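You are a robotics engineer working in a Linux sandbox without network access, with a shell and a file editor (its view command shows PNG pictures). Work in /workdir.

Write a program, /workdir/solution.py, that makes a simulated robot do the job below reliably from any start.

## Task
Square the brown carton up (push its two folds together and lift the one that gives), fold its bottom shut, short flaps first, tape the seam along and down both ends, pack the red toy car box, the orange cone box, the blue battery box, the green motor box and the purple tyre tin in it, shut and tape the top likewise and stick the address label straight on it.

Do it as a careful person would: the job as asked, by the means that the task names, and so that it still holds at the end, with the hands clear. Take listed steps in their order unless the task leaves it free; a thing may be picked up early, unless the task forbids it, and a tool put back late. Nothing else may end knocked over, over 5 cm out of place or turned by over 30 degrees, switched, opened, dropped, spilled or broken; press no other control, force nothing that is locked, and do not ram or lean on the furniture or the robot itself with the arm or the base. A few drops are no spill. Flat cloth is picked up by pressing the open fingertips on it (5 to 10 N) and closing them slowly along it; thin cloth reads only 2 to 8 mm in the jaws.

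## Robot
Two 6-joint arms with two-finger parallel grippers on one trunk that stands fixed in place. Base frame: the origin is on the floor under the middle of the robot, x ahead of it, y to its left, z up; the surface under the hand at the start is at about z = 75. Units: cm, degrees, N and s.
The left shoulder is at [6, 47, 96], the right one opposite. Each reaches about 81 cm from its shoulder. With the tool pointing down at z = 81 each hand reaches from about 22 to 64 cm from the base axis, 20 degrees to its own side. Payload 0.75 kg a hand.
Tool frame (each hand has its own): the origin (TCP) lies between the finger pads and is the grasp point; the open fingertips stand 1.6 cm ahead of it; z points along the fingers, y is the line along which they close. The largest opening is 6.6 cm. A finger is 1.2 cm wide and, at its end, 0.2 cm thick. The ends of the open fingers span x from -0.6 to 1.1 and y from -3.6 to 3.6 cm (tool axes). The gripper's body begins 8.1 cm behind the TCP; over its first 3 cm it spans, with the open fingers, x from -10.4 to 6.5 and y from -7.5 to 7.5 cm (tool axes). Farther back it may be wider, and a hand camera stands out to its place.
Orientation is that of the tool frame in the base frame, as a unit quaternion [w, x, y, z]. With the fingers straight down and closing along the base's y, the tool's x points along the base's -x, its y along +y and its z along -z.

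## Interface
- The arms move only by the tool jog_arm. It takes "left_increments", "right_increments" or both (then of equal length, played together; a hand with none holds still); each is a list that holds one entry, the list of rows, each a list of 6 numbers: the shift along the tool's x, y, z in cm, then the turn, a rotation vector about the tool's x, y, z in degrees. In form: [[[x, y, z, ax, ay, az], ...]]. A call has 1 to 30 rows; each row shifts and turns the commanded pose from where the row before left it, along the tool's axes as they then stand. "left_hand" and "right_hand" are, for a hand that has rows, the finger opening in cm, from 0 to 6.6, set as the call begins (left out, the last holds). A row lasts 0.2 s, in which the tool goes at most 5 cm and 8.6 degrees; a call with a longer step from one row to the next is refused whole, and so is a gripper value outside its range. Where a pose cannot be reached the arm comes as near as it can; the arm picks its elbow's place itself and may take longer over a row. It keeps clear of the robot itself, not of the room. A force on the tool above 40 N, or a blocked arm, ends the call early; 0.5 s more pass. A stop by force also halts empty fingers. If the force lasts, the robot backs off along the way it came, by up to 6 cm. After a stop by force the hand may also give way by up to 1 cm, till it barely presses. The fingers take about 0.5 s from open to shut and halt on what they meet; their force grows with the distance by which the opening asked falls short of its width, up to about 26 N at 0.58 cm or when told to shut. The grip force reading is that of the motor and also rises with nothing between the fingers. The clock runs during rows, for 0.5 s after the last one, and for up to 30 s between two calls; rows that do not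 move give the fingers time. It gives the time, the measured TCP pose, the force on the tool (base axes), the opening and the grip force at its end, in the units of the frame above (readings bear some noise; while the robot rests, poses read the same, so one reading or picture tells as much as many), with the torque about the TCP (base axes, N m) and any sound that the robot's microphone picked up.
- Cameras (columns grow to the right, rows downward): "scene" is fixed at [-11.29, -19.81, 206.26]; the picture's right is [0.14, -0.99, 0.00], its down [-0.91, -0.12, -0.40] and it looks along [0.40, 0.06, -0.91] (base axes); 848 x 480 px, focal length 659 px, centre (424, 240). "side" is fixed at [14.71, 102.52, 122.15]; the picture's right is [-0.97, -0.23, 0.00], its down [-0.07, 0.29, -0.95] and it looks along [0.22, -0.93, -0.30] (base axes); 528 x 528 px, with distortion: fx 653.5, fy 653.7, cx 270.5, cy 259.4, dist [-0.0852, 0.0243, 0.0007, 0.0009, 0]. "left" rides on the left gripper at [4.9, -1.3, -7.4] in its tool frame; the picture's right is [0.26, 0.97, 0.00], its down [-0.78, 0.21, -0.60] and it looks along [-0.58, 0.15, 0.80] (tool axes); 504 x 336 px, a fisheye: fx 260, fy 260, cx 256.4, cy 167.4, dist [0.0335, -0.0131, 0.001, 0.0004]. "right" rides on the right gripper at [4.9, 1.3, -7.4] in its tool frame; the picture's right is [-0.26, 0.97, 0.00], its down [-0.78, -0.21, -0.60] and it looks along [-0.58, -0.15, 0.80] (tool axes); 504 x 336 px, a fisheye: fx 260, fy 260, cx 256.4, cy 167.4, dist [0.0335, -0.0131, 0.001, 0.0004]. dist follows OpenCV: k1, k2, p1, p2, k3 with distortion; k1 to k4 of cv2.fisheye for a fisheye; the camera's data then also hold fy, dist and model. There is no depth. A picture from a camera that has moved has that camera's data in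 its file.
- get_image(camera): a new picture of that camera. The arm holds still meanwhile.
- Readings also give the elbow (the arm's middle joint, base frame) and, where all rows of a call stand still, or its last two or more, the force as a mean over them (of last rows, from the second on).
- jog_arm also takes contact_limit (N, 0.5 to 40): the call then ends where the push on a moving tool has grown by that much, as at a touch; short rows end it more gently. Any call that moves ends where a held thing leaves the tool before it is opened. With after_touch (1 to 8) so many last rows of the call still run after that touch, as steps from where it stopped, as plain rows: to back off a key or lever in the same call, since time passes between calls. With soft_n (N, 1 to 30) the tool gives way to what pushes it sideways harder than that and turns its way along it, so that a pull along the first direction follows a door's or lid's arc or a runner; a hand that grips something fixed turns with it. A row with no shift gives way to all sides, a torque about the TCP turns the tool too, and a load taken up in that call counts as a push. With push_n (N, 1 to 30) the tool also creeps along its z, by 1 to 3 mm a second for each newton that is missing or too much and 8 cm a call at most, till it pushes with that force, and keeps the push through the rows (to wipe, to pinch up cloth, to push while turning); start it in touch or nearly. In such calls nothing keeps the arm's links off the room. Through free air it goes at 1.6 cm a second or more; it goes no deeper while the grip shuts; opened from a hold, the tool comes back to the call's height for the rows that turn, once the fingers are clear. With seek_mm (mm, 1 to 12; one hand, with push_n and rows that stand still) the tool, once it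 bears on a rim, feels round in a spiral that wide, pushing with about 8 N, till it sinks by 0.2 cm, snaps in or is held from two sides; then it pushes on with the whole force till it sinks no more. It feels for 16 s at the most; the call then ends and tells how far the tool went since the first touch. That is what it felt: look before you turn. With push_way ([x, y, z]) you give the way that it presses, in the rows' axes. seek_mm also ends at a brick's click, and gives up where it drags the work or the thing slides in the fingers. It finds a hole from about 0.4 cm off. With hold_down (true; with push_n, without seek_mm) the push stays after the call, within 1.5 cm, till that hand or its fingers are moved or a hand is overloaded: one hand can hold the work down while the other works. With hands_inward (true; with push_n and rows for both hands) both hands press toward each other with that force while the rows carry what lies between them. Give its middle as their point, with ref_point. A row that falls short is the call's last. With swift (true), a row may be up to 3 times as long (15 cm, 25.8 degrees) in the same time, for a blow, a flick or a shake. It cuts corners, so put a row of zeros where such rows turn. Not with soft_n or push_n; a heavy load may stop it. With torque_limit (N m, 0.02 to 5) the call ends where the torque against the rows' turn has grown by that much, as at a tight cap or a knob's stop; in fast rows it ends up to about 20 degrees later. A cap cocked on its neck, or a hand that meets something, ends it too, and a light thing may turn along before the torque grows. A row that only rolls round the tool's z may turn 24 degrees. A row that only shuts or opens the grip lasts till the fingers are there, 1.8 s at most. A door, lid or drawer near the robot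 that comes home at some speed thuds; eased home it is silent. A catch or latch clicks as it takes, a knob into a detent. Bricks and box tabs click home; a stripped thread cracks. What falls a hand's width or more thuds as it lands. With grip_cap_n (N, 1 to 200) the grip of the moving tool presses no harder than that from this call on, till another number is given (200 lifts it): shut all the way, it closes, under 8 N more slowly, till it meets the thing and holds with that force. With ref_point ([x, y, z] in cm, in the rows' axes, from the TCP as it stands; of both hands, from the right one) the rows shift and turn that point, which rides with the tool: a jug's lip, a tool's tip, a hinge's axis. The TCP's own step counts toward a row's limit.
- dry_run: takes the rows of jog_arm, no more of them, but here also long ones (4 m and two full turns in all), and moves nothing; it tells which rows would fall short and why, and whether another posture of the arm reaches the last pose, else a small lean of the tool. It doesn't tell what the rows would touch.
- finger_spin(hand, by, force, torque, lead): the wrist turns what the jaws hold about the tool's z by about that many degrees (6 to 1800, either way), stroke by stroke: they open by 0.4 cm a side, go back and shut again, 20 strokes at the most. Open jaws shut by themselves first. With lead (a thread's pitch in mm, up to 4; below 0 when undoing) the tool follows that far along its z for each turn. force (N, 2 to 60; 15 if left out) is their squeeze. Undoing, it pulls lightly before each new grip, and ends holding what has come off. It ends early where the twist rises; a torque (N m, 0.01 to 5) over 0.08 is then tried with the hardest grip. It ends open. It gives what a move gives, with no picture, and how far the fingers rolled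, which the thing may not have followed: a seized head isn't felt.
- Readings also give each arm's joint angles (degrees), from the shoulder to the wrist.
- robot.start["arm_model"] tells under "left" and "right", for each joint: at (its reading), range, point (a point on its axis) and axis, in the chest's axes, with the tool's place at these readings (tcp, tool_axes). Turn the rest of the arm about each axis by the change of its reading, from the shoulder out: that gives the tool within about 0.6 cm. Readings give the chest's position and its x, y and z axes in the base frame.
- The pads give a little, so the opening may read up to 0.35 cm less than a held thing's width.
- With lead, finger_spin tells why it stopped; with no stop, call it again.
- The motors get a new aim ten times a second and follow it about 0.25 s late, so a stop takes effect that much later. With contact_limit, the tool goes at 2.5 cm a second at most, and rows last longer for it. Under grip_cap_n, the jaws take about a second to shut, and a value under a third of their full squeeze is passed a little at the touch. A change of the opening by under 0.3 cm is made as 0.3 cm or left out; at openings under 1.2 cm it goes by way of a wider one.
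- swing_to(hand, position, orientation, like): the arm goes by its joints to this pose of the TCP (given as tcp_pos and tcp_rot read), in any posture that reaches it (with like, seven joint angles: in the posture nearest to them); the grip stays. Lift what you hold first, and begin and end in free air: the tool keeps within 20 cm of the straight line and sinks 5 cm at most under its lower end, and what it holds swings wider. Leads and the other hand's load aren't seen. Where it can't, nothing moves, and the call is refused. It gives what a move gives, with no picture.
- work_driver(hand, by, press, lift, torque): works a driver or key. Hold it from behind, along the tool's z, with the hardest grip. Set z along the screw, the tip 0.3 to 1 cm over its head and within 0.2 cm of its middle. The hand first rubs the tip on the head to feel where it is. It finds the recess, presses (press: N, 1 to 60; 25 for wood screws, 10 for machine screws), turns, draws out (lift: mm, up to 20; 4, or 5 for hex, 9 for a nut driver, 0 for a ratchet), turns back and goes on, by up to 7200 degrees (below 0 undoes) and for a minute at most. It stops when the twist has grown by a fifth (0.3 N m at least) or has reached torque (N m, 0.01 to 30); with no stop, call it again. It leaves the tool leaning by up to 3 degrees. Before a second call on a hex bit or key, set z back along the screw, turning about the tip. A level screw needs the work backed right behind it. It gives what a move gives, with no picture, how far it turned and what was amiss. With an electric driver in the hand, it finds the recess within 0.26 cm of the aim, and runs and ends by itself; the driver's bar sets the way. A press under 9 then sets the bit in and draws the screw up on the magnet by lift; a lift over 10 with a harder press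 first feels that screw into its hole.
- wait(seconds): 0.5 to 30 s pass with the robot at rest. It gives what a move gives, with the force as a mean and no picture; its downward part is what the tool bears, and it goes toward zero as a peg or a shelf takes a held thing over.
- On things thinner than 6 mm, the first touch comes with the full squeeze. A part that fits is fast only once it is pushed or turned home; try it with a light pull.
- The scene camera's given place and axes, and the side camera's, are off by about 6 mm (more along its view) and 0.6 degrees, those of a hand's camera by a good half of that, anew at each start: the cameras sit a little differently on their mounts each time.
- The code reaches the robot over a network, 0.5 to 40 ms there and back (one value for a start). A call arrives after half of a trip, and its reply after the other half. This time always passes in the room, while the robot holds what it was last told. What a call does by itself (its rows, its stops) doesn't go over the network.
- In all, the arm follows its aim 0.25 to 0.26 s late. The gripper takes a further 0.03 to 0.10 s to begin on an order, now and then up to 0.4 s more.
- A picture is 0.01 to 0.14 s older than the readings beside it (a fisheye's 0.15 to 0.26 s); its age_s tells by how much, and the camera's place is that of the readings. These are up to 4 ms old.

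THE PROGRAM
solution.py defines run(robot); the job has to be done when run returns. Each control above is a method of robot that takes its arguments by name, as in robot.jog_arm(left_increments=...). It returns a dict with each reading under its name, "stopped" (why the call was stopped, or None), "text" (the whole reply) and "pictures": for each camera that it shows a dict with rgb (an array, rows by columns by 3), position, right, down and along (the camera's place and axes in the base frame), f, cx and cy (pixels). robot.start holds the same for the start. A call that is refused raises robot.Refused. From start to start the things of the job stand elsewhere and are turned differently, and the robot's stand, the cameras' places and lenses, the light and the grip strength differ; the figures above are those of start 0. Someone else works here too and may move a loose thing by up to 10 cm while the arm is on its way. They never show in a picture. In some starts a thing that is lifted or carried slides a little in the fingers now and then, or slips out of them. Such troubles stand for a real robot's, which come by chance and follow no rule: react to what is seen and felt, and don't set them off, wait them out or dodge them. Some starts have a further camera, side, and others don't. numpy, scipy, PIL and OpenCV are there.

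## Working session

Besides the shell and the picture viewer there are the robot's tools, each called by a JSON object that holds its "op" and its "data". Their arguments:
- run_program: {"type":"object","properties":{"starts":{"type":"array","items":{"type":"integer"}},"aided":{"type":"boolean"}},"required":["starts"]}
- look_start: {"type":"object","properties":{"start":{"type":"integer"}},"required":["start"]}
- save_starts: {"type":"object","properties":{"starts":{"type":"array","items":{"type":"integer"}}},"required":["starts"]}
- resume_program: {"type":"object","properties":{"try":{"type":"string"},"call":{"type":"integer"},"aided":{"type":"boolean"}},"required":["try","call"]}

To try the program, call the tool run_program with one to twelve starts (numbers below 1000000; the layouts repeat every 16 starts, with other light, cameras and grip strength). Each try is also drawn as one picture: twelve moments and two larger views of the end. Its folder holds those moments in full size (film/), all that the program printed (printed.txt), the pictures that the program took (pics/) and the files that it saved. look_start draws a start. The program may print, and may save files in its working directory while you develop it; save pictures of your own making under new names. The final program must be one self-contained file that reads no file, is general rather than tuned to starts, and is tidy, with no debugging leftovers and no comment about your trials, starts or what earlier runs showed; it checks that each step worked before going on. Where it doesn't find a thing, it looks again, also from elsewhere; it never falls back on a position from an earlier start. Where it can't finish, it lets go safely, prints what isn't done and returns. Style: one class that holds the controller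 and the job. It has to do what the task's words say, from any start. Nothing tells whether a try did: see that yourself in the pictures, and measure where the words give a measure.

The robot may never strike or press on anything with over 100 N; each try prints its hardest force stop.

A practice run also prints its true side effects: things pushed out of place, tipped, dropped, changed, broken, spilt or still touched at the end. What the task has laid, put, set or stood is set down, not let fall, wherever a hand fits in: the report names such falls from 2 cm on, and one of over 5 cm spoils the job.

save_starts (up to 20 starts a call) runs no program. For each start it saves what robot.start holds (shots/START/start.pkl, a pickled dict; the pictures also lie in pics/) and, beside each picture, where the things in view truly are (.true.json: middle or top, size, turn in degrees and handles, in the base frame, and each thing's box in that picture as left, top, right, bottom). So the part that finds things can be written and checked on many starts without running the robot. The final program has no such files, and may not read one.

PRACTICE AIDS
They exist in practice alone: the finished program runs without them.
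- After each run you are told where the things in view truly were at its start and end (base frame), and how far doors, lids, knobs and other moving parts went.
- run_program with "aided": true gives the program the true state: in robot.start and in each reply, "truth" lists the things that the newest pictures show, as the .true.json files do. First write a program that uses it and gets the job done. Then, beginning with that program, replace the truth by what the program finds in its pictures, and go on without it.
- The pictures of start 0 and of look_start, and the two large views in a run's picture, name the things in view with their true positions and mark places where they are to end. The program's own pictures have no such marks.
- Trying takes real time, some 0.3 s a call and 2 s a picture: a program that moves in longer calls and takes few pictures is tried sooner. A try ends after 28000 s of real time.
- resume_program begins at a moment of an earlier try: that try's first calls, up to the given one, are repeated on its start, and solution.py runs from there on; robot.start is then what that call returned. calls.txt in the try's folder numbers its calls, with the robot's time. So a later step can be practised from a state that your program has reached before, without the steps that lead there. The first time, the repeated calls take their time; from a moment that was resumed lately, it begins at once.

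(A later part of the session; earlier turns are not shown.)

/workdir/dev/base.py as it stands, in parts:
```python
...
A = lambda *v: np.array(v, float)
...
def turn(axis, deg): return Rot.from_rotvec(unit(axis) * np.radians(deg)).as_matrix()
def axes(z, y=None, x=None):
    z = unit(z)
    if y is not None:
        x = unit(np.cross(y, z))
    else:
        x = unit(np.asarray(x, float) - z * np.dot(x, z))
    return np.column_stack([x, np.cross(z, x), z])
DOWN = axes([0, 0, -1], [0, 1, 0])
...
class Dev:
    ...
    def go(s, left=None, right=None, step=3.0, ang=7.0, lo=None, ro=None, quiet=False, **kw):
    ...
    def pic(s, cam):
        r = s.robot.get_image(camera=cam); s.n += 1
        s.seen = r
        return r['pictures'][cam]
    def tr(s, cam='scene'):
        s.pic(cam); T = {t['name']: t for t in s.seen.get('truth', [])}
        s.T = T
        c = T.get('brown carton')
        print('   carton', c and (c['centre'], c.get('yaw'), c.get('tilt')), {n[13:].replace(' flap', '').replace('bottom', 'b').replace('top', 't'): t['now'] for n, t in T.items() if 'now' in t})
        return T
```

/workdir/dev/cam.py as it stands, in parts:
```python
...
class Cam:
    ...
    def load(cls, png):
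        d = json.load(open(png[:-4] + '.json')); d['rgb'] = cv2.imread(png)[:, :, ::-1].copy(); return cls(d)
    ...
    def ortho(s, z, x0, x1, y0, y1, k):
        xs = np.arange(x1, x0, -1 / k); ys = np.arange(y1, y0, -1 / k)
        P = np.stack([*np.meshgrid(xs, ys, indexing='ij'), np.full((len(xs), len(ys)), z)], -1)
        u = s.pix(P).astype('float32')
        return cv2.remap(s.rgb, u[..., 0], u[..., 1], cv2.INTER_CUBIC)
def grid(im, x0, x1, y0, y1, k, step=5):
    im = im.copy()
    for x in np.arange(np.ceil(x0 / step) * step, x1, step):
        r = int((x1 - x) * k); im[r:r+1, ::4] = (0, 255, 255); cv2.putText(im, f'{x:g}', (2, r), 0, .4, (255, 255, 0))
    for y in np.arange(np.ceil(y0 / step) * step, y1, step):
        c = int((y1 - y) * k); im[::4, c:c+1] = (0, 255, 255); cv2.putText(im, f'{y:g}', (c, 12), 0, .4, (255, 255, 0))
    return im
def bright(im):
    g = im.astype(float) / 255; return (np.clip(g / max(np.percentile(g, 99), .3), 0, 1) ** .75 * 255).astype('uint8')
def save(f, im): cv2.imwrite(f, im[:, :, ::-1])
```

View /workdir/v/a.png

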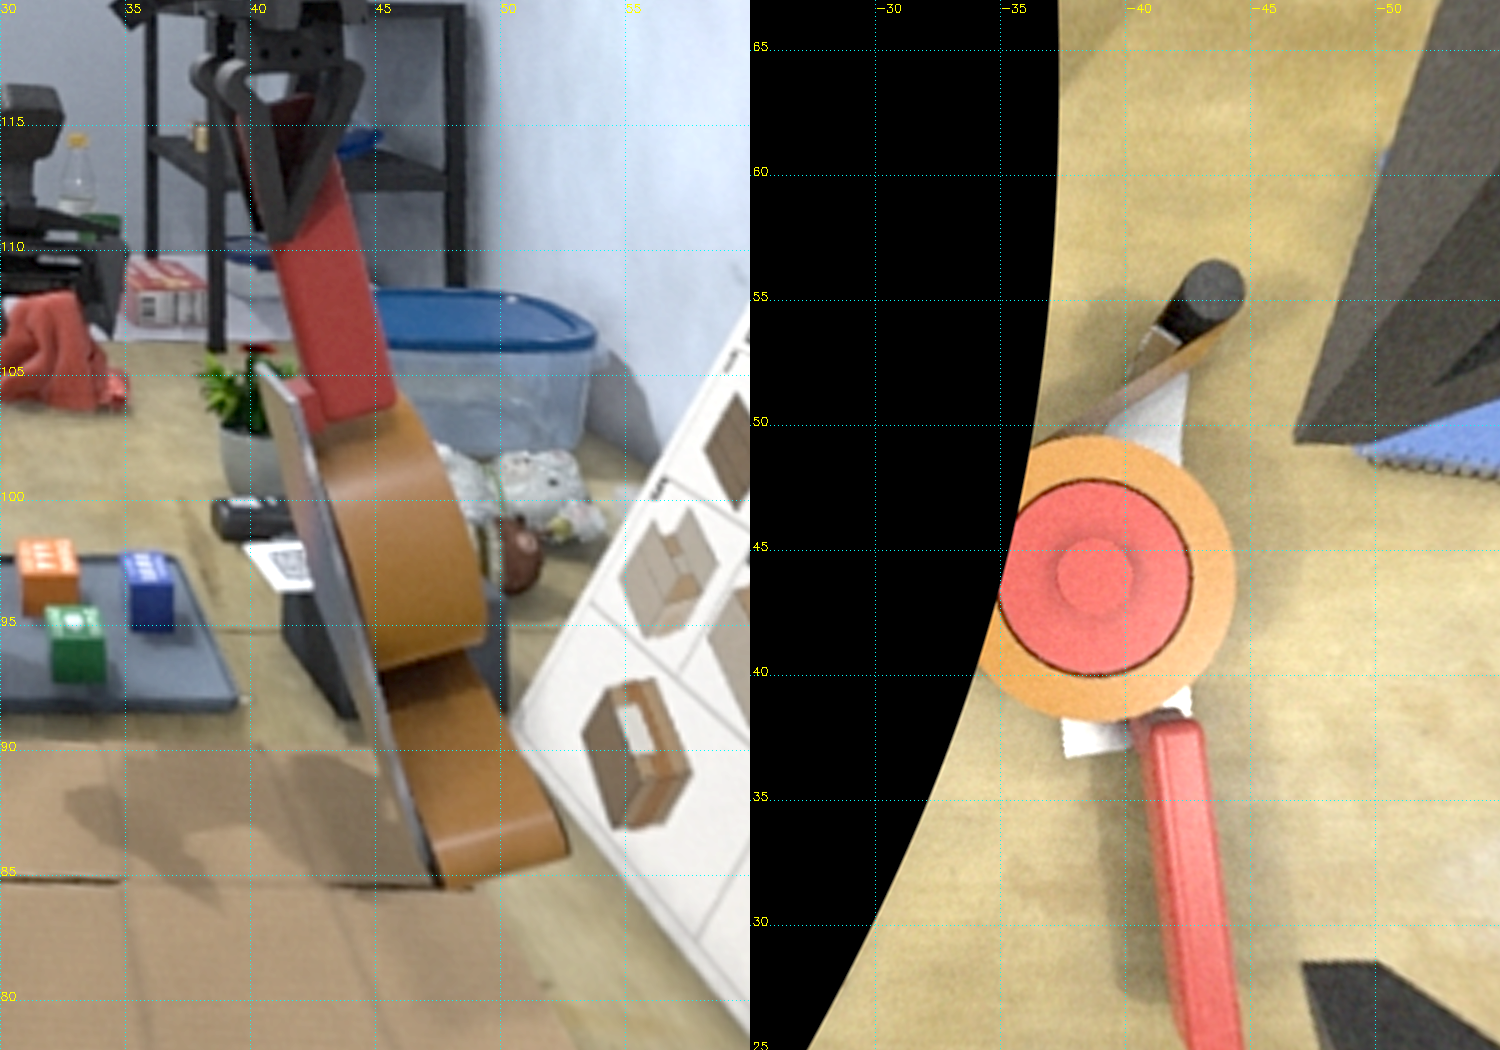

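```bash
cd /workdir; cat > dev/e6.py <<'E'
FROM='012'
def run(robot):
    d = Dev(robot)
    off = A(-9.1, 0, 25.7)
    def G(c, psi):
        R = turn(X, psi) @ turn(Y, 16) @ DOWN
        return (A(*c) - R @ off, R)
    def snap():
        d.pic('left'); d.pic('side'); d.pic('scene')
        for t in d.seen.get('truth', []):
            if 'tape' in t['name'] or t['name'] == 'brown carton': print('    ', {k: v for k, v in t.items() if k != 'box'})
    L = axes([0.45, -0.6, -0.66], x=[-0.3, 0.5, -0.8])
    d.go(left=(A(33, 4, 84), L), right=G((44, -8, 83), 15), step=2, lo=6.6); snap()
    d.go(right=G((44, -8, 78), 15), step=.7)
    d.go(right=G((44, -8, 76.5), 15), step=.4); snap()
    for y in (-11, -14, -17, -20):
        d.go(right=G((44, y, 76.5), 15), step=.5)
        if y in (-14, -20): snap()
    d.go(right=G((44, -21, 81), 15), step=.5); snap()
E
cat dev/base.py dev/e6.py > solution.py
```

```text
(no output)
```

{"op": "resume_program", "data": {"try": "runs/012_start11", "call": 16, "aided": true}}

```text
start 11: the program ran to its end; ended at 36 s after 23 calls; force stops 0; side effects: parcel gun is still touched; picture: runs/013_start11/film.png
truly, at the start (base frame, cm): brown carton middle [41.1, -3.0, 75.2], turned -92.0 degrees; red toy car box middle [27.7, 29.3, 77.2], turned -90.0 degrees; brown carton inside top [36.6, -2.9, 82.8], turned -92.0 degrees; orange cone box middle [35.1, 29.7, 77.0], turned -90.0 degrees; blue battery box middle [42.0, 26.5, 77.2], turned -90.0 degrees; green motor box middle [36.1, 18.5, 76.9], turned -90.0 degrees; purple tyre tin middle [28.1, 18.1, 77.2], turned -90.0 degrees; address label middle [53.8, 17.8, 82.5], turned -86.0 degrees; grey order tray middle [34.5, 24.5, 75.6], turned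 -90.0 degrees; brown carton left bottom flap middle [32.7, 0.8, 75.8], turned to 0.0 degrees (shut 90.0, open 0.0); brown carton front bottom flap middle [32.2, -2.7, 75.2], turned to 0.0 degrees (shut 90.0, open 0.0); brown carton left wall middle [41.2, 0.5, 75.8], turned to 2.0 degrees (shut 90.0, open 0.0); label feeder middle [56.4, 18.0, 78.7], turned -86.0 degrees; remote control middle [56.2, 44.0, 76.3], turned -86.0 degrees; brown carton back bottom flap middle [31.8, -17.7, 76.1], turned to 0.0 degrees (shut 90.0, open 0.0); brown carton left top flap middle [49.7, 0.2, 75.8], turned to 0.0 degrees (shut 90.0, open 0.0)
truly, at the end (base frame, cm): brown carton middle [41.1, -3.0, 75.2], turned -92.0 degrees; red toy car box middle [27.7, 29.3, 77.2], turned -90.0 degrees; brown carton inside top [36.6, -2.9, 82.8], turned -92.0 degrees; orange cone box middle [35.1, 29.7, 77.0], turned -90.0 degrees; blue battery box middle [42.0, 26.5, 77.2], turned -90.0 degrees; green motor box middle [36.1, 18.5, 76.9], turned -90.0 degrees; purple tyre tin middle [28.1, 18.1, 77.2], turned -90.0 degrees; address label middle [53.8, 17.8, 82.5], turned -86.0 degrees; brown carton left bottom flap middle [32.7, 0.8, 75.8], turned to 0.0 degrees (shut 90.0, open 0.0); red tape gun middle [42.8, -23.3, 94.9], turned 94.0 degrees; brown carton left wall middle [41.2, 0.5, 75.8], turned to 2.0 degrees (shut 90.0, open 0.0); brown carton front bottom flap middle [32.2, -2.7, 75.2], turned to 0.0 degrees (shut 90.0, open 0.0); brown carton left top flap middle [49.7, 0.2, 75.8], turned to 0.0 degrees (shut 90.0, open 0.0); brown carton front top flap middle [50.0, -3.3, 75.2], turned to 0.1 degrees (shut 90.0, open 0.0); grey order tray middle [34.5, 24.5, 75.6], turned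 -90.0 degrees; brown carton back bottom flap middle [31.8, -17.7, 76.1], turned to 0.0 degrees (shut 90.0, open 0.0)
truly, parts that move: brown carton left bottom flap turns from 90 (shut) to 0 (open) degrees: 0 at the start, 0 to 0 on the way, 0 at the end; brown carton front bottom flap turns from 90 (shut) to 0 (open) degrees: 0 at the start, 0 to 0 on the way, 0 at the end; brown carton left wall turns from 90 (shut) to 0 (open) degrees: 2 at the start, 2 to 2 on the way, 2 at the end; brown carton back bottom flap turns from 90 (shut) to 0 (open) degrees: 0 at the start, 0 to 0 on the way, 0 at the end; brown carton left top flap turns from 90 (shut) to 0 (open) degrees: 0 at the start, 0 to 0 on the way, 0 at the end; brown carton right bottom flap turns from 90 (shut) to 0 (open) degrees: -0 at the start, -0 to -0 on the way, -0 at the end; brown carton right wall turns from 90 (shut) to 0 (open) degrees: 2 at the start, 2 to 2 on the way, 2 at the end; brown carton back wall turns from 90 (shut) to 0 (open) degrees: 178 at the start, 178 to 178 on the way, 178 at the end
': [75.0, 75.3]}
     {'name': 'red tape gun', 'centre': [42.6, -9.9, 98.2], 'size': [30.7, 12.5, 5.8], 'yaw': 95.0, 'tilt': 91, 'foot_top_z': [81.7, 114.7], 'handles': [[42.8, -14.0, 106.8]]}
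#21 t=24.9 (1.4s) r p=[ 42.5  -15.03 103.5 ] err=[ 0.16  0.01 -0.79] rot=[-0.3  1.2 -0.3] F=[10.9  5.9  6.1] o=2.16 g=32.9 j=[ 33  31   0  53  22 102  34] 
#22 t=26.2 (1.0s) r p=[ 42.41 -14.91 103.37] err=[0.07 0.13 0.58] rot=[ 1.  -0.1 -0.1] F=[ 8.3  4.5 12.8] o=2.16 g=32.8 j=[ 33  29   0  56  22 100  33] 
     {'name': 'brown carton', 'centre': [41.1, -3.0, 75.2], 'size': [22.0, 10.1, 0.4], 'yaw': -92.0, 'tilt': 0, 'foot_top_z': [75.0, 75.4]}
     {'name': 'red tape gun', 'centre': [42.9, -9.5, 92.4], 'size': [30.7, 12.5, 5.8], 'yaw': 93.0, 'tilt': 91, 'foot_top_z': [75.9, 108.9], 'handles': [[43.1, -13.7, 101.0]]}
#26 t=28.0 (1.4s) r p=[ 42.26 -17.37 103.14] err=[-0.08  0.67  0.35] rot=[1.8 0.1 0.7] F=[10.   7.6 11.3] o=2.16 g=32.9 j=[30 26  0 62 22 98 29] 
#27 t=29.7 (1.3s) r p=[ 42.29 -20.45 103.12] err=[-0.05  0.59  0.33] rot=[1.9 0.1 0.4] F=[8.7 5.  9.5] o=2.19 g=32.9 j=[27 22  0 68 22 97 25] 
     {'name': 'brown carton', 'centre': [41.1, -3.0, 75.6], 'size': [22.0, 10.1, 0.4], 'yaw': -92.0, 'tilt': 2, 'foot_top_z': [75.0, 76.1]}
     {'name': 'red tape gun', 'centre': [42.9, -14.7, 92.4], 'size': [30.7, 12.5, 5.8], 'yaw': 91.0, 'tilt': 90, 'foot_top_z': [75.9, 109.0], 'handles': [[43.0, -19.3, 100.8]]}
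#31 t=31.5 (1.3s) r p=[ 42.29 -23.5  103.05] err=[-0.05  0.54  0.26] rot=[1.9 0.2 0.4] F=[7.6 5.2 9.6] o=2.19 g=33.2 j=[23 19  0 72 22 97 21] 
#32 t=33.2 (1.3s) r p=[ 42.17 -26.46 102.97] err=[-0.17  0.58  0.18] rot=[1.9 0.1 0.4] F=[9.  5.1 9.6] o=2.19 g=33.4 j=[20 17  0 76 21 97 18] 
     {'name': 'brown carton', 'centre': [41.1, -3.0, 75.6], 'size': [22.0, 10.1, 0.4], 'yaw': -92.0, 'tilt': 2, 'foot_top_z': [75.0, 76.1]}
     {'name': 'red tape gun', 'centre': [42.8, -21.0, 92.2], 'size': [30.7, 12.5, 5.8], 'yaw': 91.0, 'tilt': 90, 'foot_top_z': [75.7, 108.7], 'handles': [[42.9, -25.5, 100.6]]}
#36 t=35.8 (1.7s) r p=[ 42.24 -28.14 106.02] err=[-0.1  -0.1  -1.27] rot=[-0.1  1.4 -0.1] F=[-4.4 -1.3 -8.8] o=2.16 g=32.7 j=[ 18  17   0  70  20 105  19] 
     {'name': 'brown carton', 'centre': [41.1, -3.0, 75.2], 'size': [22.0, 10.1, 0.4], 'yaw': -92.0, 'tilt': 0, 'foot_top_z': [75.0, 75.3]}
     {'name': 'red tape gun', 'centre': [42.8, -23.3, 94.9], 'size': [30.7, 12.5, 5.8], 'yaw': 94.0, 'tilt': 91, 'foot_top_z': [78.5, 111.4], 'handles': [[43.0, -27.2, 103.6]]}
```

```bash
cd /workdir; dev/m 3 560 left/1,3,4 side/1,3,4/120,130,440,400 scene/1,3,4/350,100,700,340
```

```text
/workdir/runs/013_start11 9 (1229, 1680, 3)
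```

View /workdir/v/a.png

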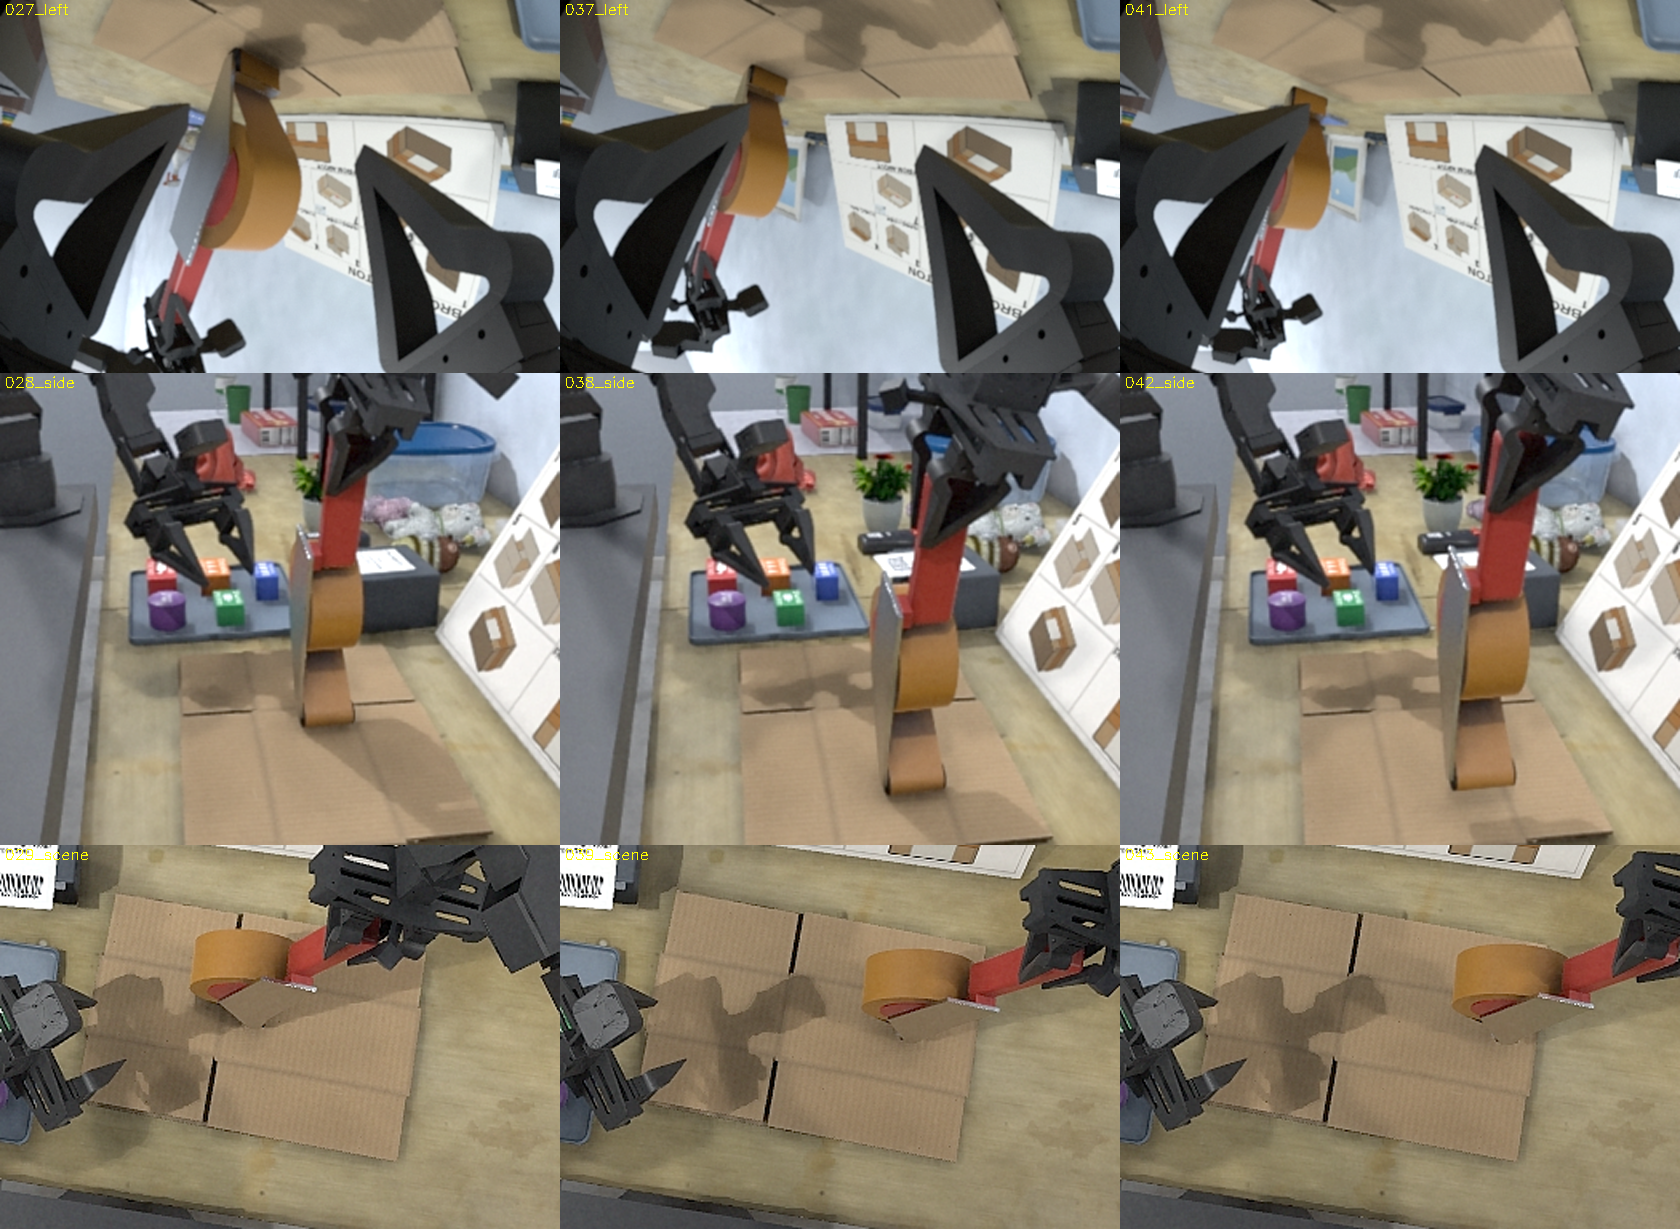

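```bash
cd /workdir; cat > dev/e6.py <<'E'
FROM='012'
def run(robot):
    d = Dev(robot)
    off = A(-9.1, 0, 25.7)
    def G(c, psi):
        R = turn(X, psi) @ turn(Y, 16) @ DOWN
        return (A(*c) - R @ off, R)
    def snap():
        d.pic('left'); d.pic('side'); d.pic('scene')
        for t in d.seen.get('truth', []):
            if 'tape' in t['name'] or t['name'] == 'brown carton': print('    ', t['name'], t['centre'], t['yaw'], t['tilt'], t['foot_top_z'])
    L = axes([0.45, -0.6, -0.66], x=[-0.3, 0.5, -0.8])
    d.go(left=(A(33, 2, 84), L), right=G((43, -8, 83), 15), step=2, lo=6.6, quiet=True)
    d.go(right=G((43, -8, 77), 15), step=.7)
    d.go(right=G((43, -8, 75.4), 15), step=.3)
    d.go(right=G((43, -12, 75.4), 15), step=.4); snap()
    d.go(right=G((43, -17, 75.4), 15), step=.4); snap()
    d.go(right=G((43, -17, 80), 15), step=.7); snap()
    d.go(right=G((43, -20, 80), -20), step=2)
    d.go(right=G((43, -20, 75.4), -20), step=.4)
    d.go(right=G((43, -26, 75.4), -20), step=.4); snap()
    d.go(right=G((43, -26, 81), -20), step=.7); snap()
E
cat dev/base.py dev/e6.py > solution.py
```

```text
(no output)
```

{"op": "resume_program", "data": {"try": "runs/012_start11", "call": 16, "aided": true}}

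```text
start 11: the program ran to its end; ended at 45 s after 25 calls; force stops 0; side effects: parcel gun is still touched; picture: runs/014_start11/film.png
truly, at the start (base frame, cm): brown carton middle [41.1, -3.0, 75.2], turned -92.0 degrees; red toy car box middle [27.7, 29.3, 77.2], turned -90.0 degrees; brown carton inside top [36.6, -2.9, 82.8], turned -92.0 degrees; orange cone box middle [35.1, 29.7, 77.0], turned -90.0 degrees; blue battery box middle [42.0, 26.5, 77.2], turned -90.0 degrees; green motor box middle [36.1, 18.5, 76.9], turned -90.0 degrees; purple tyre tin middle [28.1, 18.1, 77.2], turned -90.0 degrees; address label middle [53.8, 17.8, 82.5], turned -86.0 degrees; grey order tray middle [34.5, 24.5, 75.6], turned -90.0 degrees; brown carton left bottom flap middle [32.7, 0.8, 75.8], turned to 0.0 degrees (shut 90.0, open 0.0); brown carton front bottom flap middle [32.2, -2.7, 75.2], turned to 0.0 degrees (shut 90.0, open 0.0); brown carton left wall middle [41.2, 0.5, 75.8], turned to 2.0 degrees (shut 90.0, open 0.0); label feeder middle [56.4, 18.0, 78.7], turned -86.0 degrees; remote control middle [56.2, 44.0, 76.3], turned -86.0 degrees; brown carton back bottom flap middle [31.8, -17.7, 76.1], turned to 0.0 degrees (shut 90.0, open 0.0); brown carton left top flap middle [49.7, 0.2, 75.8], turned to 0.0 degrees (shut 90.0, open 0.0)
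truly, at the end (base frame, cm): brown carton middle [41.1, -3.0, 75.2], turned -92.0 degrees; red toy car box middle [27.7, 29.3, 77.2], turned -90.0 degrees; brown carton inside top [36.6, -2.9, 82.8], turned -92.0 degrees; orange cone box middle [35.1, 29.7, 77.0], turned -90.0 degrees; blue battery box middle [42.0, 26.5, 77.2], turned -90.0 degrees; green motor box middle [36.1, 18.5, 76.9], turned -90.0 degrees; purple tyre tin middle [28.1, 18.1, 77.2], turned -90.0 degrees; address label middle [53.8, 17.8, 82.5], turned -86.0 degrees; brown carton left bottom flap middle [32.7, 0.8, 75.8], turned to 0.0 degrees (shut 90.0, open 0.0); red tape gun middle [41.7, -21.2, 93.1], turned -105.0 degrees; brown carton left wall middle [41.2, 0.5, 75.8], turned to 2.0 degrees (shut 90.0, open 0.0); brown carton front bottom flap middle [32.2, -2.7, 75.2], turned to 0.0 degrees (shut 90.0, open 0.0); brown carton left top flap middle [49.7, 0.2, 75.8], turned to 0.0 degrees (shut 90.0, open 0.0); brown carton front top flap middle [50.0, -3.3, 75.2], turned to 0.1 degrees (shut 90.0, open 0.0); grey order tray middle [34.5, 24.5, 75.6], turned -90.0 degrees; brown carton back bottom flap middle [31.8, -17.7, 76.1], turned to 0.0 degrees (shut 90.0, open 0.0)
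truly, parts that move: brown carton left bottom flap turns from 90 (shut) to 0 (open) degrees: 0 at the start, 0 to 0 on the way, 0 at the end; brown carton front bottom flap turns from 90 (shut) to 0 (open) degrees: 0 at the start, 0 to 0 on the way, 0 at the end; brown carton left wall turns from 90 (shut) to 0 (open) degrees: 2 at the start, 2 to 2 on the way, 2 at the end; brown carton back bottom flap turns from 90 (shut) to 0 (open) degrees: 0 at the start, 0 to 0 on the way, 0 at the end; brown carton left top flap turns from 90 (shut) to 0 (open) degrees: 0 at the start, 0 to 0 on the way, 0 at the end; brown carton front top flap turns from 90 (shut) to 0 (open) degrees: 0 at the start, 0 to 0.1 on the way, 0.1 at the end; brown carton back wall turns from 90 (shut) to 0 (open) degrees: 178 at the start, 178 to 178 on the way, 178 at the end
#18 t=25.1 (1.5s) r p=[ 41.34 -14.98 103.41] err=[0.   0.06 0.12] rot=[0.4 0.3 0.1] F=[ 8.7  5.4 10.8] o=2.16 g=33.3 j=[33 27  0 59 22 99 34] 
#19 t=26.8 (1.7s) r p=[ 41.24 -14.84 103.27] err=[-0.1   0.2   1.58] rot=[ 2.  -0.8  0.1] F=[ 6.8  3.9 18.9] o=2.16 g=32.8 j=[33 26  0 62 22 96 32] 
#20 t=29.3 (2.0s) r p=[ 41.21 -18.28 102.55] err=[-0.13  0.76  0.86] rot=[ 2.6 -0.3  0.9] F=[ 7.8  5.6 12.5] o=2.28 g=33.0 j=[30 22  0 69 23 94 27] 
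     brown carton [41.1, -3.0, 75.2] -92.0 0 [75.0, 75.3]
     red tape gun [41.8, -11.7, 92.4] 91.0 90 [75.8, 109.0]
#24 t=32.5 (2.5s) r p=[ 41.36 -23.32 102.52] err=[0.02 0.72 0.83] rot=[ 2.6 -0.4  0.6] F=[ 7.8  4.9 10.8] o=2.28 g=33.3 j=[24 17  0 76 22 94 20] 
     brown carton [41.1, -3.0, 75.6] -92.0 2 [75.0, 76.1]
     red tape gun [42.0, -16.9, 92.4] 91.0 90 [75.8, 108.9]
#28 t=34.4 (1.4s) r p=[ 41.19 -24.35 105.86] err=[-0.15 -0.31 -0.43] rot=[-0.   0.7  0.1] F=[-7.5 -3.2 -8.8] o=2.16 g=32.6 j=[ 23  17   0  70  20 102  24] 
     brown carton [41.1, -3.0, 75.2] -92.0 0 [75.0, 75.3]
     red tape gun [41.9, -19.4, 95.0] 92.0 90 [78.5, 111.4]
#32 t=36.0 (1.1s) r p=[ 41.27 -16.22 106.08] err=[-0.07 -5.53  0.51] rot=[14.9 -0.  -0.1] F=[-6.6 -4.7 -6.4] o=2.16 g=33.2 j=[ 38  40   0  30   7 125  43] 
#33 t=38.9 (2.0s) r p=[ 41.38 -15.09 101.71] err=[ 0.04 -4.4   0.74] rot=[14.3 -0.3 -0.7] F=[11.3  8.6 16. ] o=2.28 g=32.8 j=[ 40  39   0  41   6 116  43] 
#34 t=42.4 (3.0s) r p=[ 41.23 -20.75 101.41] err=[-0.11 -4.06  0.44] rot=[14.9 -1.8 -0.7] F=[ 7.3  6.5 23.4] o=2.28 g=32.9 j=[ 35  27   0  62   4 106  37] 
     brown carton [41.1, -3.0, 75.6] -92.0 2 [75.0, 76.1]
     red tape gun [42.3, -20.6, 89.8] -81.0 88 [73.4, 106.2]
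#38 t=44.6 (1.6s) r p=[ 41.32 -22.2  104.82] err=[-0.02 -5.51 -1.75] rot=[14.3  0.5 -0.1] F=[-8.6 -4.7 -8.7] o=2.16 g=33.0 j=[ 33  28   0  55   5 115  35] 
     brown carton [41.1, -3.0, 75.2] -92.0 0 [75.0, 75.3]
     red tape gun [41.7, -21.2, 93.1] -105.0 92 [77.0, 109.1]
```

```bash
cd /workdir; dev/m 5 380 left/a side/a/120,130,528,480 scene/a/350,100,750,340
```

```text
/workdir/runs/014_start11 15 (807, 1900, 3)
```

View /workdir/v/a.png

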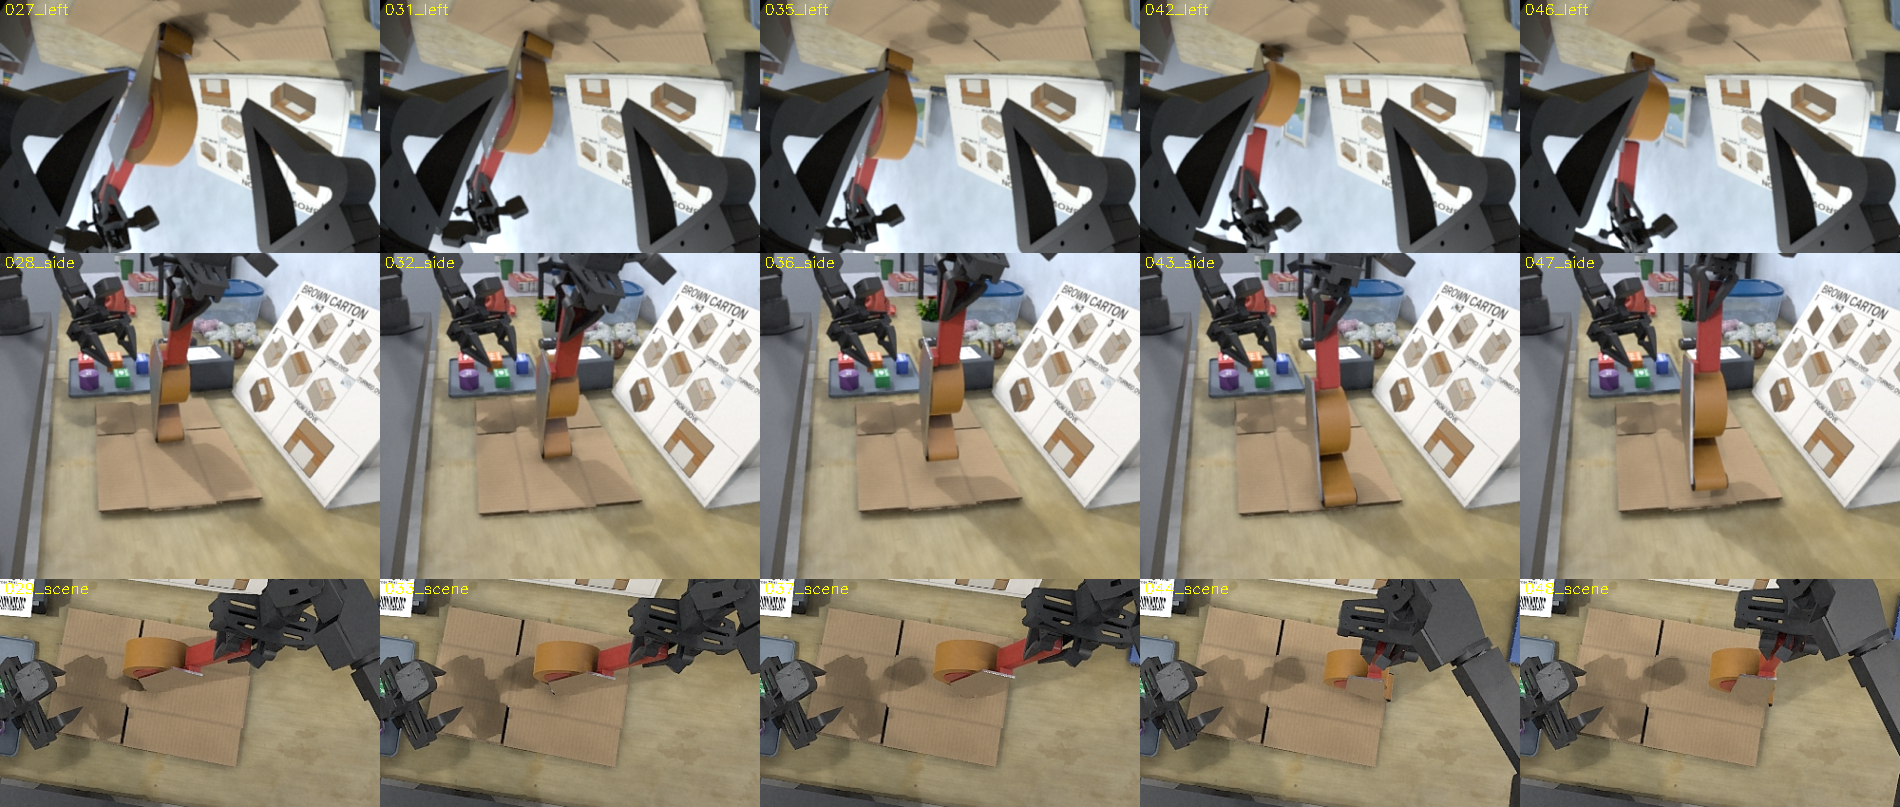

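```bash
cd /workdir; cat dev/e3b.py; echo ------; cat dev/e3c.py; echo -----; cut -c1-210 runs/008*/printed.txt; echo; cut -c1-200 runs/010*/printed.txt
```

```text
def run(robot):
    d = Dev(robot)
    K = turn(Z, -5); c = A(50.1, -8.7, 75)
    W = lambda x, y, z: c + K @ A(x, y, z)
    tip = lambda p, R: (p - 1.6 * R[:, 2], R)
    RL = lambda t: K @ turn(X, -t) @ turn(Z, -90) @ DOWN
    RR = K @ turn(X, 35) @ turn(Z, 90) @ DOWN
    x = -6.7
    d.cmd = dict(left=tip(W(x, 10.0, -.2), RL(5)), right=tip(W(x, -21.5, 5), RR))
    def at(a):
        r = np.radians(a); s = 15 * (1 - np.cos(r))
        return tip(W(x, 11.3 - s, .1), RL(np.interp(a, [10, 50, 85], [5, 22, 48]))), tip(W(x + 1, -23.8 + np.interp(a, [20, 90], [.5, -.3]), 15 * np.sin(r) + np.interp(a, [20, 90], [1.2, -.3])), RR)
    for a0, a1 in ((15, 40), (45, 70), (75, 90)):
        w = [at(a) for a in np.linspace(a0, a1, 14)]
        d.go(left=[v[0] for v in w], right=[v[1] for v in w], step=3); d.tr('side')
    d.pic('scene'); d.pic('left'); d.pic('right')
------
def run(robot):
    d = Dev(robot); d.n = 21
    K = turn(Z, -5); c = A(50.1, -8.7, 75)
    W = lambda x, y, z: c + K @ A(x, y, z)
    tip = lambda p, R: (p - 1.6 * R[:, 2], R)
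    RL = lambda t: K @ turn(X, -t) @ turn(Z, -90) @ DOWN
    RR = K @ turn(X, 35) @ turn(Z, 90) @ DOWN
    x = -6.7
    d.cmd = dict(left=tip(W(x, 11.3 - 15, .1), RL(48)), right=tip(W(x + 1, -24.1, 14.7), RR))
    for y, z in ((-25.5, 15.3), (-27, 15.5), (-29, 15.3), (-31, 15), (-35, 16)):
        d.go(right=tip(W(x + 1, y, z), RR), step=.5); d.tr('side')
-----
#2 t=6.1 (1.4s) l p=[44.94  4.62 77.12] err=[ 0.4  -0.05  0.73] rot=[ 0.  -0.6  0.3] F=[ 1.1 -1.   3.2] o=0.0 g=24.8 j=[ 46  56   0  55   4  65 -50] 
#2 t=6.1 (1.4s) r p=[ 41.01 -36.02  77.25] err=[0.06 0.41 0.54] rot=[ 0.9 -0.3  0.3] F=[-4.2 -2.8  8.9] o=0.0 g=22.9 j=[  -1   28    0  123   58   43 -135] 
#5 t=8.1 (1.4s) l p=[45.37  3.3  76.63] err=[1.06 1.32 0.24] rot=[ 1.2 -0.6  0.7] F=[-10.   20.5   5.5] o=0.0 g=25.7 j=[ 47  61   0  46   2  70 -48] 
#5 t=8.1 (1.4s) r p=[ 41.16 -34.83  77.24] err=[ 0.04 -0.4   0.13] rot=[ 0.5  0.1 -0.5] F=[ -4.5 -10.5   7. ] o=0.0 g=23.0 j=[   1   28    0  122   59   42 -133] 
   carton ([50.5, -8.8, 75.2], -98.0, 0) {'left b': 0.3, 'right b': -0.0, 'left wall': 2.0, 'right wall': 2.0, 'front b': 0.0, 'back b': 0.0, 'back wall': 178.0}
#8 t=9.6 (1.4s) l p=[45.52  3.41 76.64] err=[1.21 1.43 0.25] rot=[ 1.3 -0.6  0.9] F=[-8.1 19.2  4.1] o=0.0 g=25.6 j=[ 47  61   0  46   2  70 -48] 
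#8 t=9.6 (1.4s) r p=[ 40.91 -34.63  77.24] err=[-0.27 -0.89 -1.07] rot=[ 0.   1.6 -1.1] F=[ -0.5 -13.4  -4.3] o=0.0 g=22.6 j=[   2   28    0  122   58   42 -130] 
   carton ([50.6, -8.7, 75.2], -98.0, 0) {'left b': 0.3, 'right b': -0.0, 'left wall': 2.0, 'right wall': 2.0, 'front b': 0.0, 'back b': 0.0, 'back wall': 178.0}
#10 t=11.1 (1.4s) l p=[45.88  3.76 76.64] err=[1.57 1.78 0.25] rot=[ 1.6 -0.9  1.2] F=[-5.8 21.4  5. ] o=0.0 g=26.2 j=[ 47  61   0  46   2  70 -48] 
#10 t=11.1 (1.4s) r p=[ 40.96 -34.16  78.06] err=[-0.29 -1.22 -1.25] rot=[-0.5  1.5 -1.3] F=[ -1.8 -16.9  -4.9] o=0.0 g=23.0 j=[   3   26    0  122   57   42 -128] 
   carton ([50.9, -8.4, 75.4], -99.0, 1) {'left b': 0.3, 'right b': -1.4, 'left wall': 2.0, 'right wall': 2.0, 'front b': -0.0, 'back b': -1.5, 'back wall': 178.0}
#12 t=12.5 (1.2s) l p=[46.22  4.1  76.64] err=[1.91 2.12 0.25] rot=[ 1.8 -1.   1.5] F=[-5.  22.3  6.8] o=0.0 g=26.1 j=[ 46  61   0  46   2  70 -48] 
#12 t=12.5 (1.2s) r p=[ 40.9  -33.68  78.46] err=[-0.42 -1.54 -1.35] rot=[-0.6  1.9 -1.5] F=[ -3.1 -20.2  -4.7] o=0.0 g=22.4 j=[   4   26    0  122   56   42 -126] 
   carton ([51.1, -8.1, 75.5], -99.0, 2) {'left b': 0.3, 'right b': -2.0, 'left wall': 2.0, 'right wall': 2.0, 'front b': -0.0, 'back b': -1.5, 'back wall': 178.0}
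#14 t=13.6 (1.0s) l p=[46.56  4.45 76.64] err=[2.25 2.47 0.25] rot=[ 2.2 -1.   1.9] F=[-3.3 23.3  7.5] o=0.0 g=25.7 j=[ 46  61   0  46   2  71 -48] 
#14 t=13.6 (1.0s) r p=[ 41.06 -33.23  78.82] err=[-0.32 -1.79 -1.49] rot=[-0.8  2.1 -1.5] F=[ -4.5 -24.1  -5.1] o=0.0 g=22.5 j=[   4   25    0  122   55   42 -124] 
   carton ([51.3, -7.8, 75.6], -100.0, 2) {'left b': 0.3, 'right b': -2.9, 'left wall': 2.0, 'right wall': 2.0, 'front b': -0.0, 'back b': -1.5, 'back wall': 178.0}
#16 t=15.2 (1.5s) l p=[46.75  4.7  76.65] err=[2.44 2.72 0.26] rot=[ 2.4 -1.2  2. ] F=[-2.7 23.6  9.9] o=0.0 g=25.6 j=[ 46  61   0  46   1  71 -48] 
#16 t=15.2 (1.5s) r p=[ 41.2  -32.84  79.74] err=[-0.27 -2.39 -1.57] rot=[-1.2  2.1 -1.8] F=[ -8.6 -30.4  -0.9] o=0.0 g=23.0 j=[   5   24    0  122   54   43 -121] 
   carton ([51.5, -7.6, 75.2], -100.0, 0) {'left b': 0.6, 'right b': -1.5, 'left wall': 10.0, 'right wall': 10.0, 'front b': -0.0, 'back b': -3.2, 'back wall': 170.0}
   carton ([51.5, -7.6, 75.2], -100.0, 0) {'left b': 0.6, 'right b': -1.5, 'left wall': 10.1, 'right wall': 10.0, 'front b': -0.0, 'back b': -3.2, 'back wall': 170.0}

#1 t=18.5 (3.9s) l p=[46.01  2.31 76.58] err=[ 1.86  2.18 -0.04] rot=[ 2.3 -0.7  1.3] F=[-2.3 18.6  6.7] o=0.0 g=24.8 j=[ 44  57   0  55  14  58 -56] 
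#1 t=18.5 (3.9s) r p=[ 42.06 -32.92  85.98] err=[-0.23 -0.36 -0.74] rot=[ 0.2  1.2 -0.3] F=[-3.2 -7.8  0.7] o=0.0 g=22.9 j=[   4   16    0  118   47   51 -112] 
   carton ([51.3, -10.2, 75.2], -98.0, 0) {'left b': 2.1, 'right b': -1.5, 'left wall': 37.5, 'right wall': 37.5, 'front b': -0.0, 'back b': -1.8, 'back wall': 142.5}
#3 t=21.0 (2.7s) l p=[45.9  -1.18 76.55] err=[2.27 4.56 0.17] rot=[10.2 -1.1  1.8] F=[ 1.2 -1.2  4.8] o=0.07 g=1.8 j=[ 44  59   0  55  25  51 -63] 
#3 t=21.0 (2.7s) r p=[ 42.28 -33.19  89.29] err=[ 0.02 -0.29 -1.24] rot=[ 0.6  0.4 -0.4] F=[ 1.1 -1.4  1. ] o=0.0 g=23.0 j=[   4   12    0  117   44   55 -108] 
   STOP stopped in row 10 (left hand): the force on the tool passed its limit at 40 N (the readings are from after the stop); the commanded pose is now the measured one
   carton ([51.6, -14.1, 75.3], -100.0, 1) {'left b': 3.7, 'right b': 0.1, 'left wall': 55.4, 'right wall': 55.4, 'front b': -0.0, 'back b': -1.3, 'back wall': 124.6, 'right t': -0.0}
#5 t=24.7 (3.7s) l p=[45.12 -9.12 76.41] err=[1.91 1.5  0.24] rot=[ 0.7 -0.7  1.3] F=[-8.6 20.5  5.7] o=0.0 g=0.1 j=[ 46  68   0  46  52  43 -80] 
#5 t=24.7 (3.7s) r p=[ 42.67 -33.14  91.95] err=[ 0.43 -0.01  0.94] rot=[ 0.9 -1.3 -1.1] F=[-0.9 -2.5 12.2] o=0.0 g=22.5 j=[   4    8    0  116   44   57 -106] 
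   carton ([50.9, -21.7, 75.9], -97.0, 4) {'left b': 7.6, 'right b': 2.9, 'left wall': 91.2, 'right wall': 91.2, 'back b': -1.3, 'front b': 2.4, 'back wall': 88.9, 'left t': 0.7}
```

```bash
cd /workdir; python3 - <<'E'
import pickle, json, numpy as np
s=pickle.load(open('shots/0/start.pkl','rb'))
print(s.keys())
print(json.dumps(s['arm_model']['right']))
print(json.dumps(s['arm_model']['left']))
for k in range(16):
    T={t['name']:t for t in json.load(open(f'shots/{k}/pics/000_scene.true.json'))['things']}
    c=T['brown carton']; tr=T['grey order tray']; l=T.get('address label')
    s=pickle.load(open(f'shots/{k}/start.pkl','rb'))
    print(k,'carton',c['centre'][:2],c['yaw'],'tray',tr['centre'][:2],tr['yaw'],'label',l and (l['centre'][:2],l['yaw']), 'side' in s['pictures'] and np.round(s['pictures']['side']['position']), np.round(s['pictures']['scene']['position']))
E
```

```text
dict_keys(['stopped', 'text', 't', 'left_tcp_pos', 'left_tcp_rot', 'left_force', 'left_torque', 'left_opening', 'left_finger_force', 'left_joint angles', 'left_elbow', 'right_tcp_pos', 'right_tcp_rot', 'right_force', 'right_torque', 'right_opening', 'right_finger_force', 'right_joint angles', 'right_elbow', 'chest position', 'chest axes', 'pictures', 'arm_model'])
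{"at": [42.58, 15.54, 0.0, 82.58, -0.02, 82.68, 42.39], "range": [[-175.0, 175.0], [-104.0, 70.0], [0.0, 0.0], [2.0, 178.0], [-175.0, 175.0], [-105.0, 126.0], [-175.0, 175.0]], "point": [[6.0, -47.0, -4.81], [6.0, -47.0, 0.0], [6.0, -47.0, 0.0], [16.14, -37.68, 27.31], [30.72, -24.29, 24.48], [38.01, -17.59, 23.07], [37.91, -17.69, 12.6]], "axis": [[0.0, 0.0, 1.0], [-0.6766, 0.7364, 0.0], [0.0, 0.0, 0.0], [-0.6766, 0.7364, 0.0], [0.729, 0.6698, -0.1413], [-0.6766, 0.7363, -0.0004], [-0.01, -0.0098, -0.9999]], "slides": [false, false, false, false, false, false, false], "tcp": [37.82, -17.78, 3.1], "tool_axes": [[-1.0, -0.0024, 0.0092], [-0.0025, 1.0, -0.0097], [-0.0092, -0.0098, -0.9999]]}
{"at": [52.22, 18.56, 0.0, 67.38, 0.1, 94.85, 52.11], "range": [[-175.0, 175.0], [-104.0, 70.0], [0.0, 0.0], [2.0, 178.0], [-175.0, 175.0], [-105.0, 126.0], [-175.0, 175.0]], "point": [[6.0, 47.0, -4.8], [6.0, 47.0, 0.0], [6.0, 47.0, 0.0], [15.31, 34.99, 26.54], [27.53, 19.22, 27.96], [33.64, 11.34, 28.67], [33.54, 11.44, 18.19]], "axis": [[0.0, 0.0, -1.0], [0.7904, 0.6126, 0.0], [0.0, 0.0, 0.0], [0.7904, 0.6126, 0.0], [-0.6111, 0.7884, -0.0708], [0.7905, 0.6125, -0.0017], [0.0098, -0.0098, 0.9999]], "slides": [false, false, false, false, false, false, false], "tcp": [33.45, 11.53, 8.69], "tool_axes": [[-1.0, 0.0013, 0.009], [0.0014, 1.0, 0.0098], [-0.009, 0.0098, -0.9999]]}
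0 carton [42.5, -19.2] -86.0 tray [39.5, 9.5] -90.0 label ([62.0, 3.2], -94.0) [ 15. 103. 122.] [-11. -20. 206.]Traceback (most recent call last):
  File "<stdin>", line 8, in <module>
KeyError: 'grey order tray'
```

```bash
cd /workdir; python3 - <<'E'
import pickle, json, numpy as np, glob
for k in range(16):
    T={}
    for f in glob.glob(f'shots/{k}/pics/*.true.json'): T.update({t['name']:t for t in json.load(open(f))['things']})
    c=T['brown carton']; tr=T.get('grey order tray'); l=T.get('address label')
    s=pickle.load(open(f'shots/{k}/start.pkl','rb'))
    print(k,'carton',c['centre'][:2],c['yaw'],'tray',tr and (tr['centre'][:2],tr['yaw']),'label',l and (l['centre'][:2],l['yaw']), 'side' in s['pictures'] and np.round(s['pictures']['side']['position']), np.round(s['pictures']['scene']['position']))
import sys; sys.path.insert(0,'dev')
from cam import *
ims=[]
for k in range(16):
    c=Cam.load(f'shots/{k}/pics/000_scene.png'); im=grid(bright(c.ortho(75.5,15,80,-70,45,4)),15,80,-70,45,4,10); cv2.putText(im,str(k),(400,250),0,.8,(255,0,255),2); ims.append(im)
save('v/a.png',np.vstack([np.hstack(ims[i:i+4]) for i in range(0,16,4)]))
E
```

```text
0 carton [42.5, -19.2] -86.0 tray ([39.5, 9.5], -90.0) label ([62.0, 3.2], -94.0) [ 15. 103. 122.] [-11. -20. 206.]
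1 carton [43.8, -6.8] -79.0 tray None label ([65.2, 17.9], -93.0) [ 11. -79. 113.] [ 64.   0. 177.]
2 carton [37.9, -3.6] -80.0 tray ([34.5, 24.5], -90.0) label ([53.8, 16.8], -90.0) [ 25. -84. 121.] [ 36. -10. 182.]
3 carton [38.3, -6.0] -101.0 tray ([39.5, 19.5], -90.0) label ([59.4, 12.7], -83.0) [ 21. -85. 119.] [-12. -10. 205.]
4 carton [38.5, -1.5] -79.0 tray ([36.4, 25.7], -179.0) label ([62.0, 12.8], -97.0) [  -1. -117.  129.] [ 13.   7. 182.]
5 carton [46.0, -13.6] -85.0 tray ([44.5, 14.5], -90.0) label ([62.8, 7.4], -91.0) [   4. -124.  126.] [ 50. -14. 183.]
6 carton [43.0, -10.9] -114.0 tray None label ([58.3, 13.8], -91.0) [ 13.  78. 113.] [  3.  -1. 175.]
7 carton [43.2, -3.4] -74.0 tray ([38.7, 23.5], -9.0) label ([60.9, 18.4], -97.0) [ 21. -82. 106.] [ 12.  25. 173.]
8 carton [37.6, -4.0] -58.0 tray ([34.5, 24.5], -90.0) label ([56.8, 17.8], -97.0) [  9. -80. 124.] [-13. -18. 207.]
9 carton [50.8, -7.2] -90.0 tray ([46.1, 17.8], 88.0) label ([63.9, 12.5], -90.0) [  5.  72. 114.] [ 27. -20. 176.]Traceback (most recent call last):
  File "<stdin>", line 5, in <module>
KeyError: 'brown carton'
```

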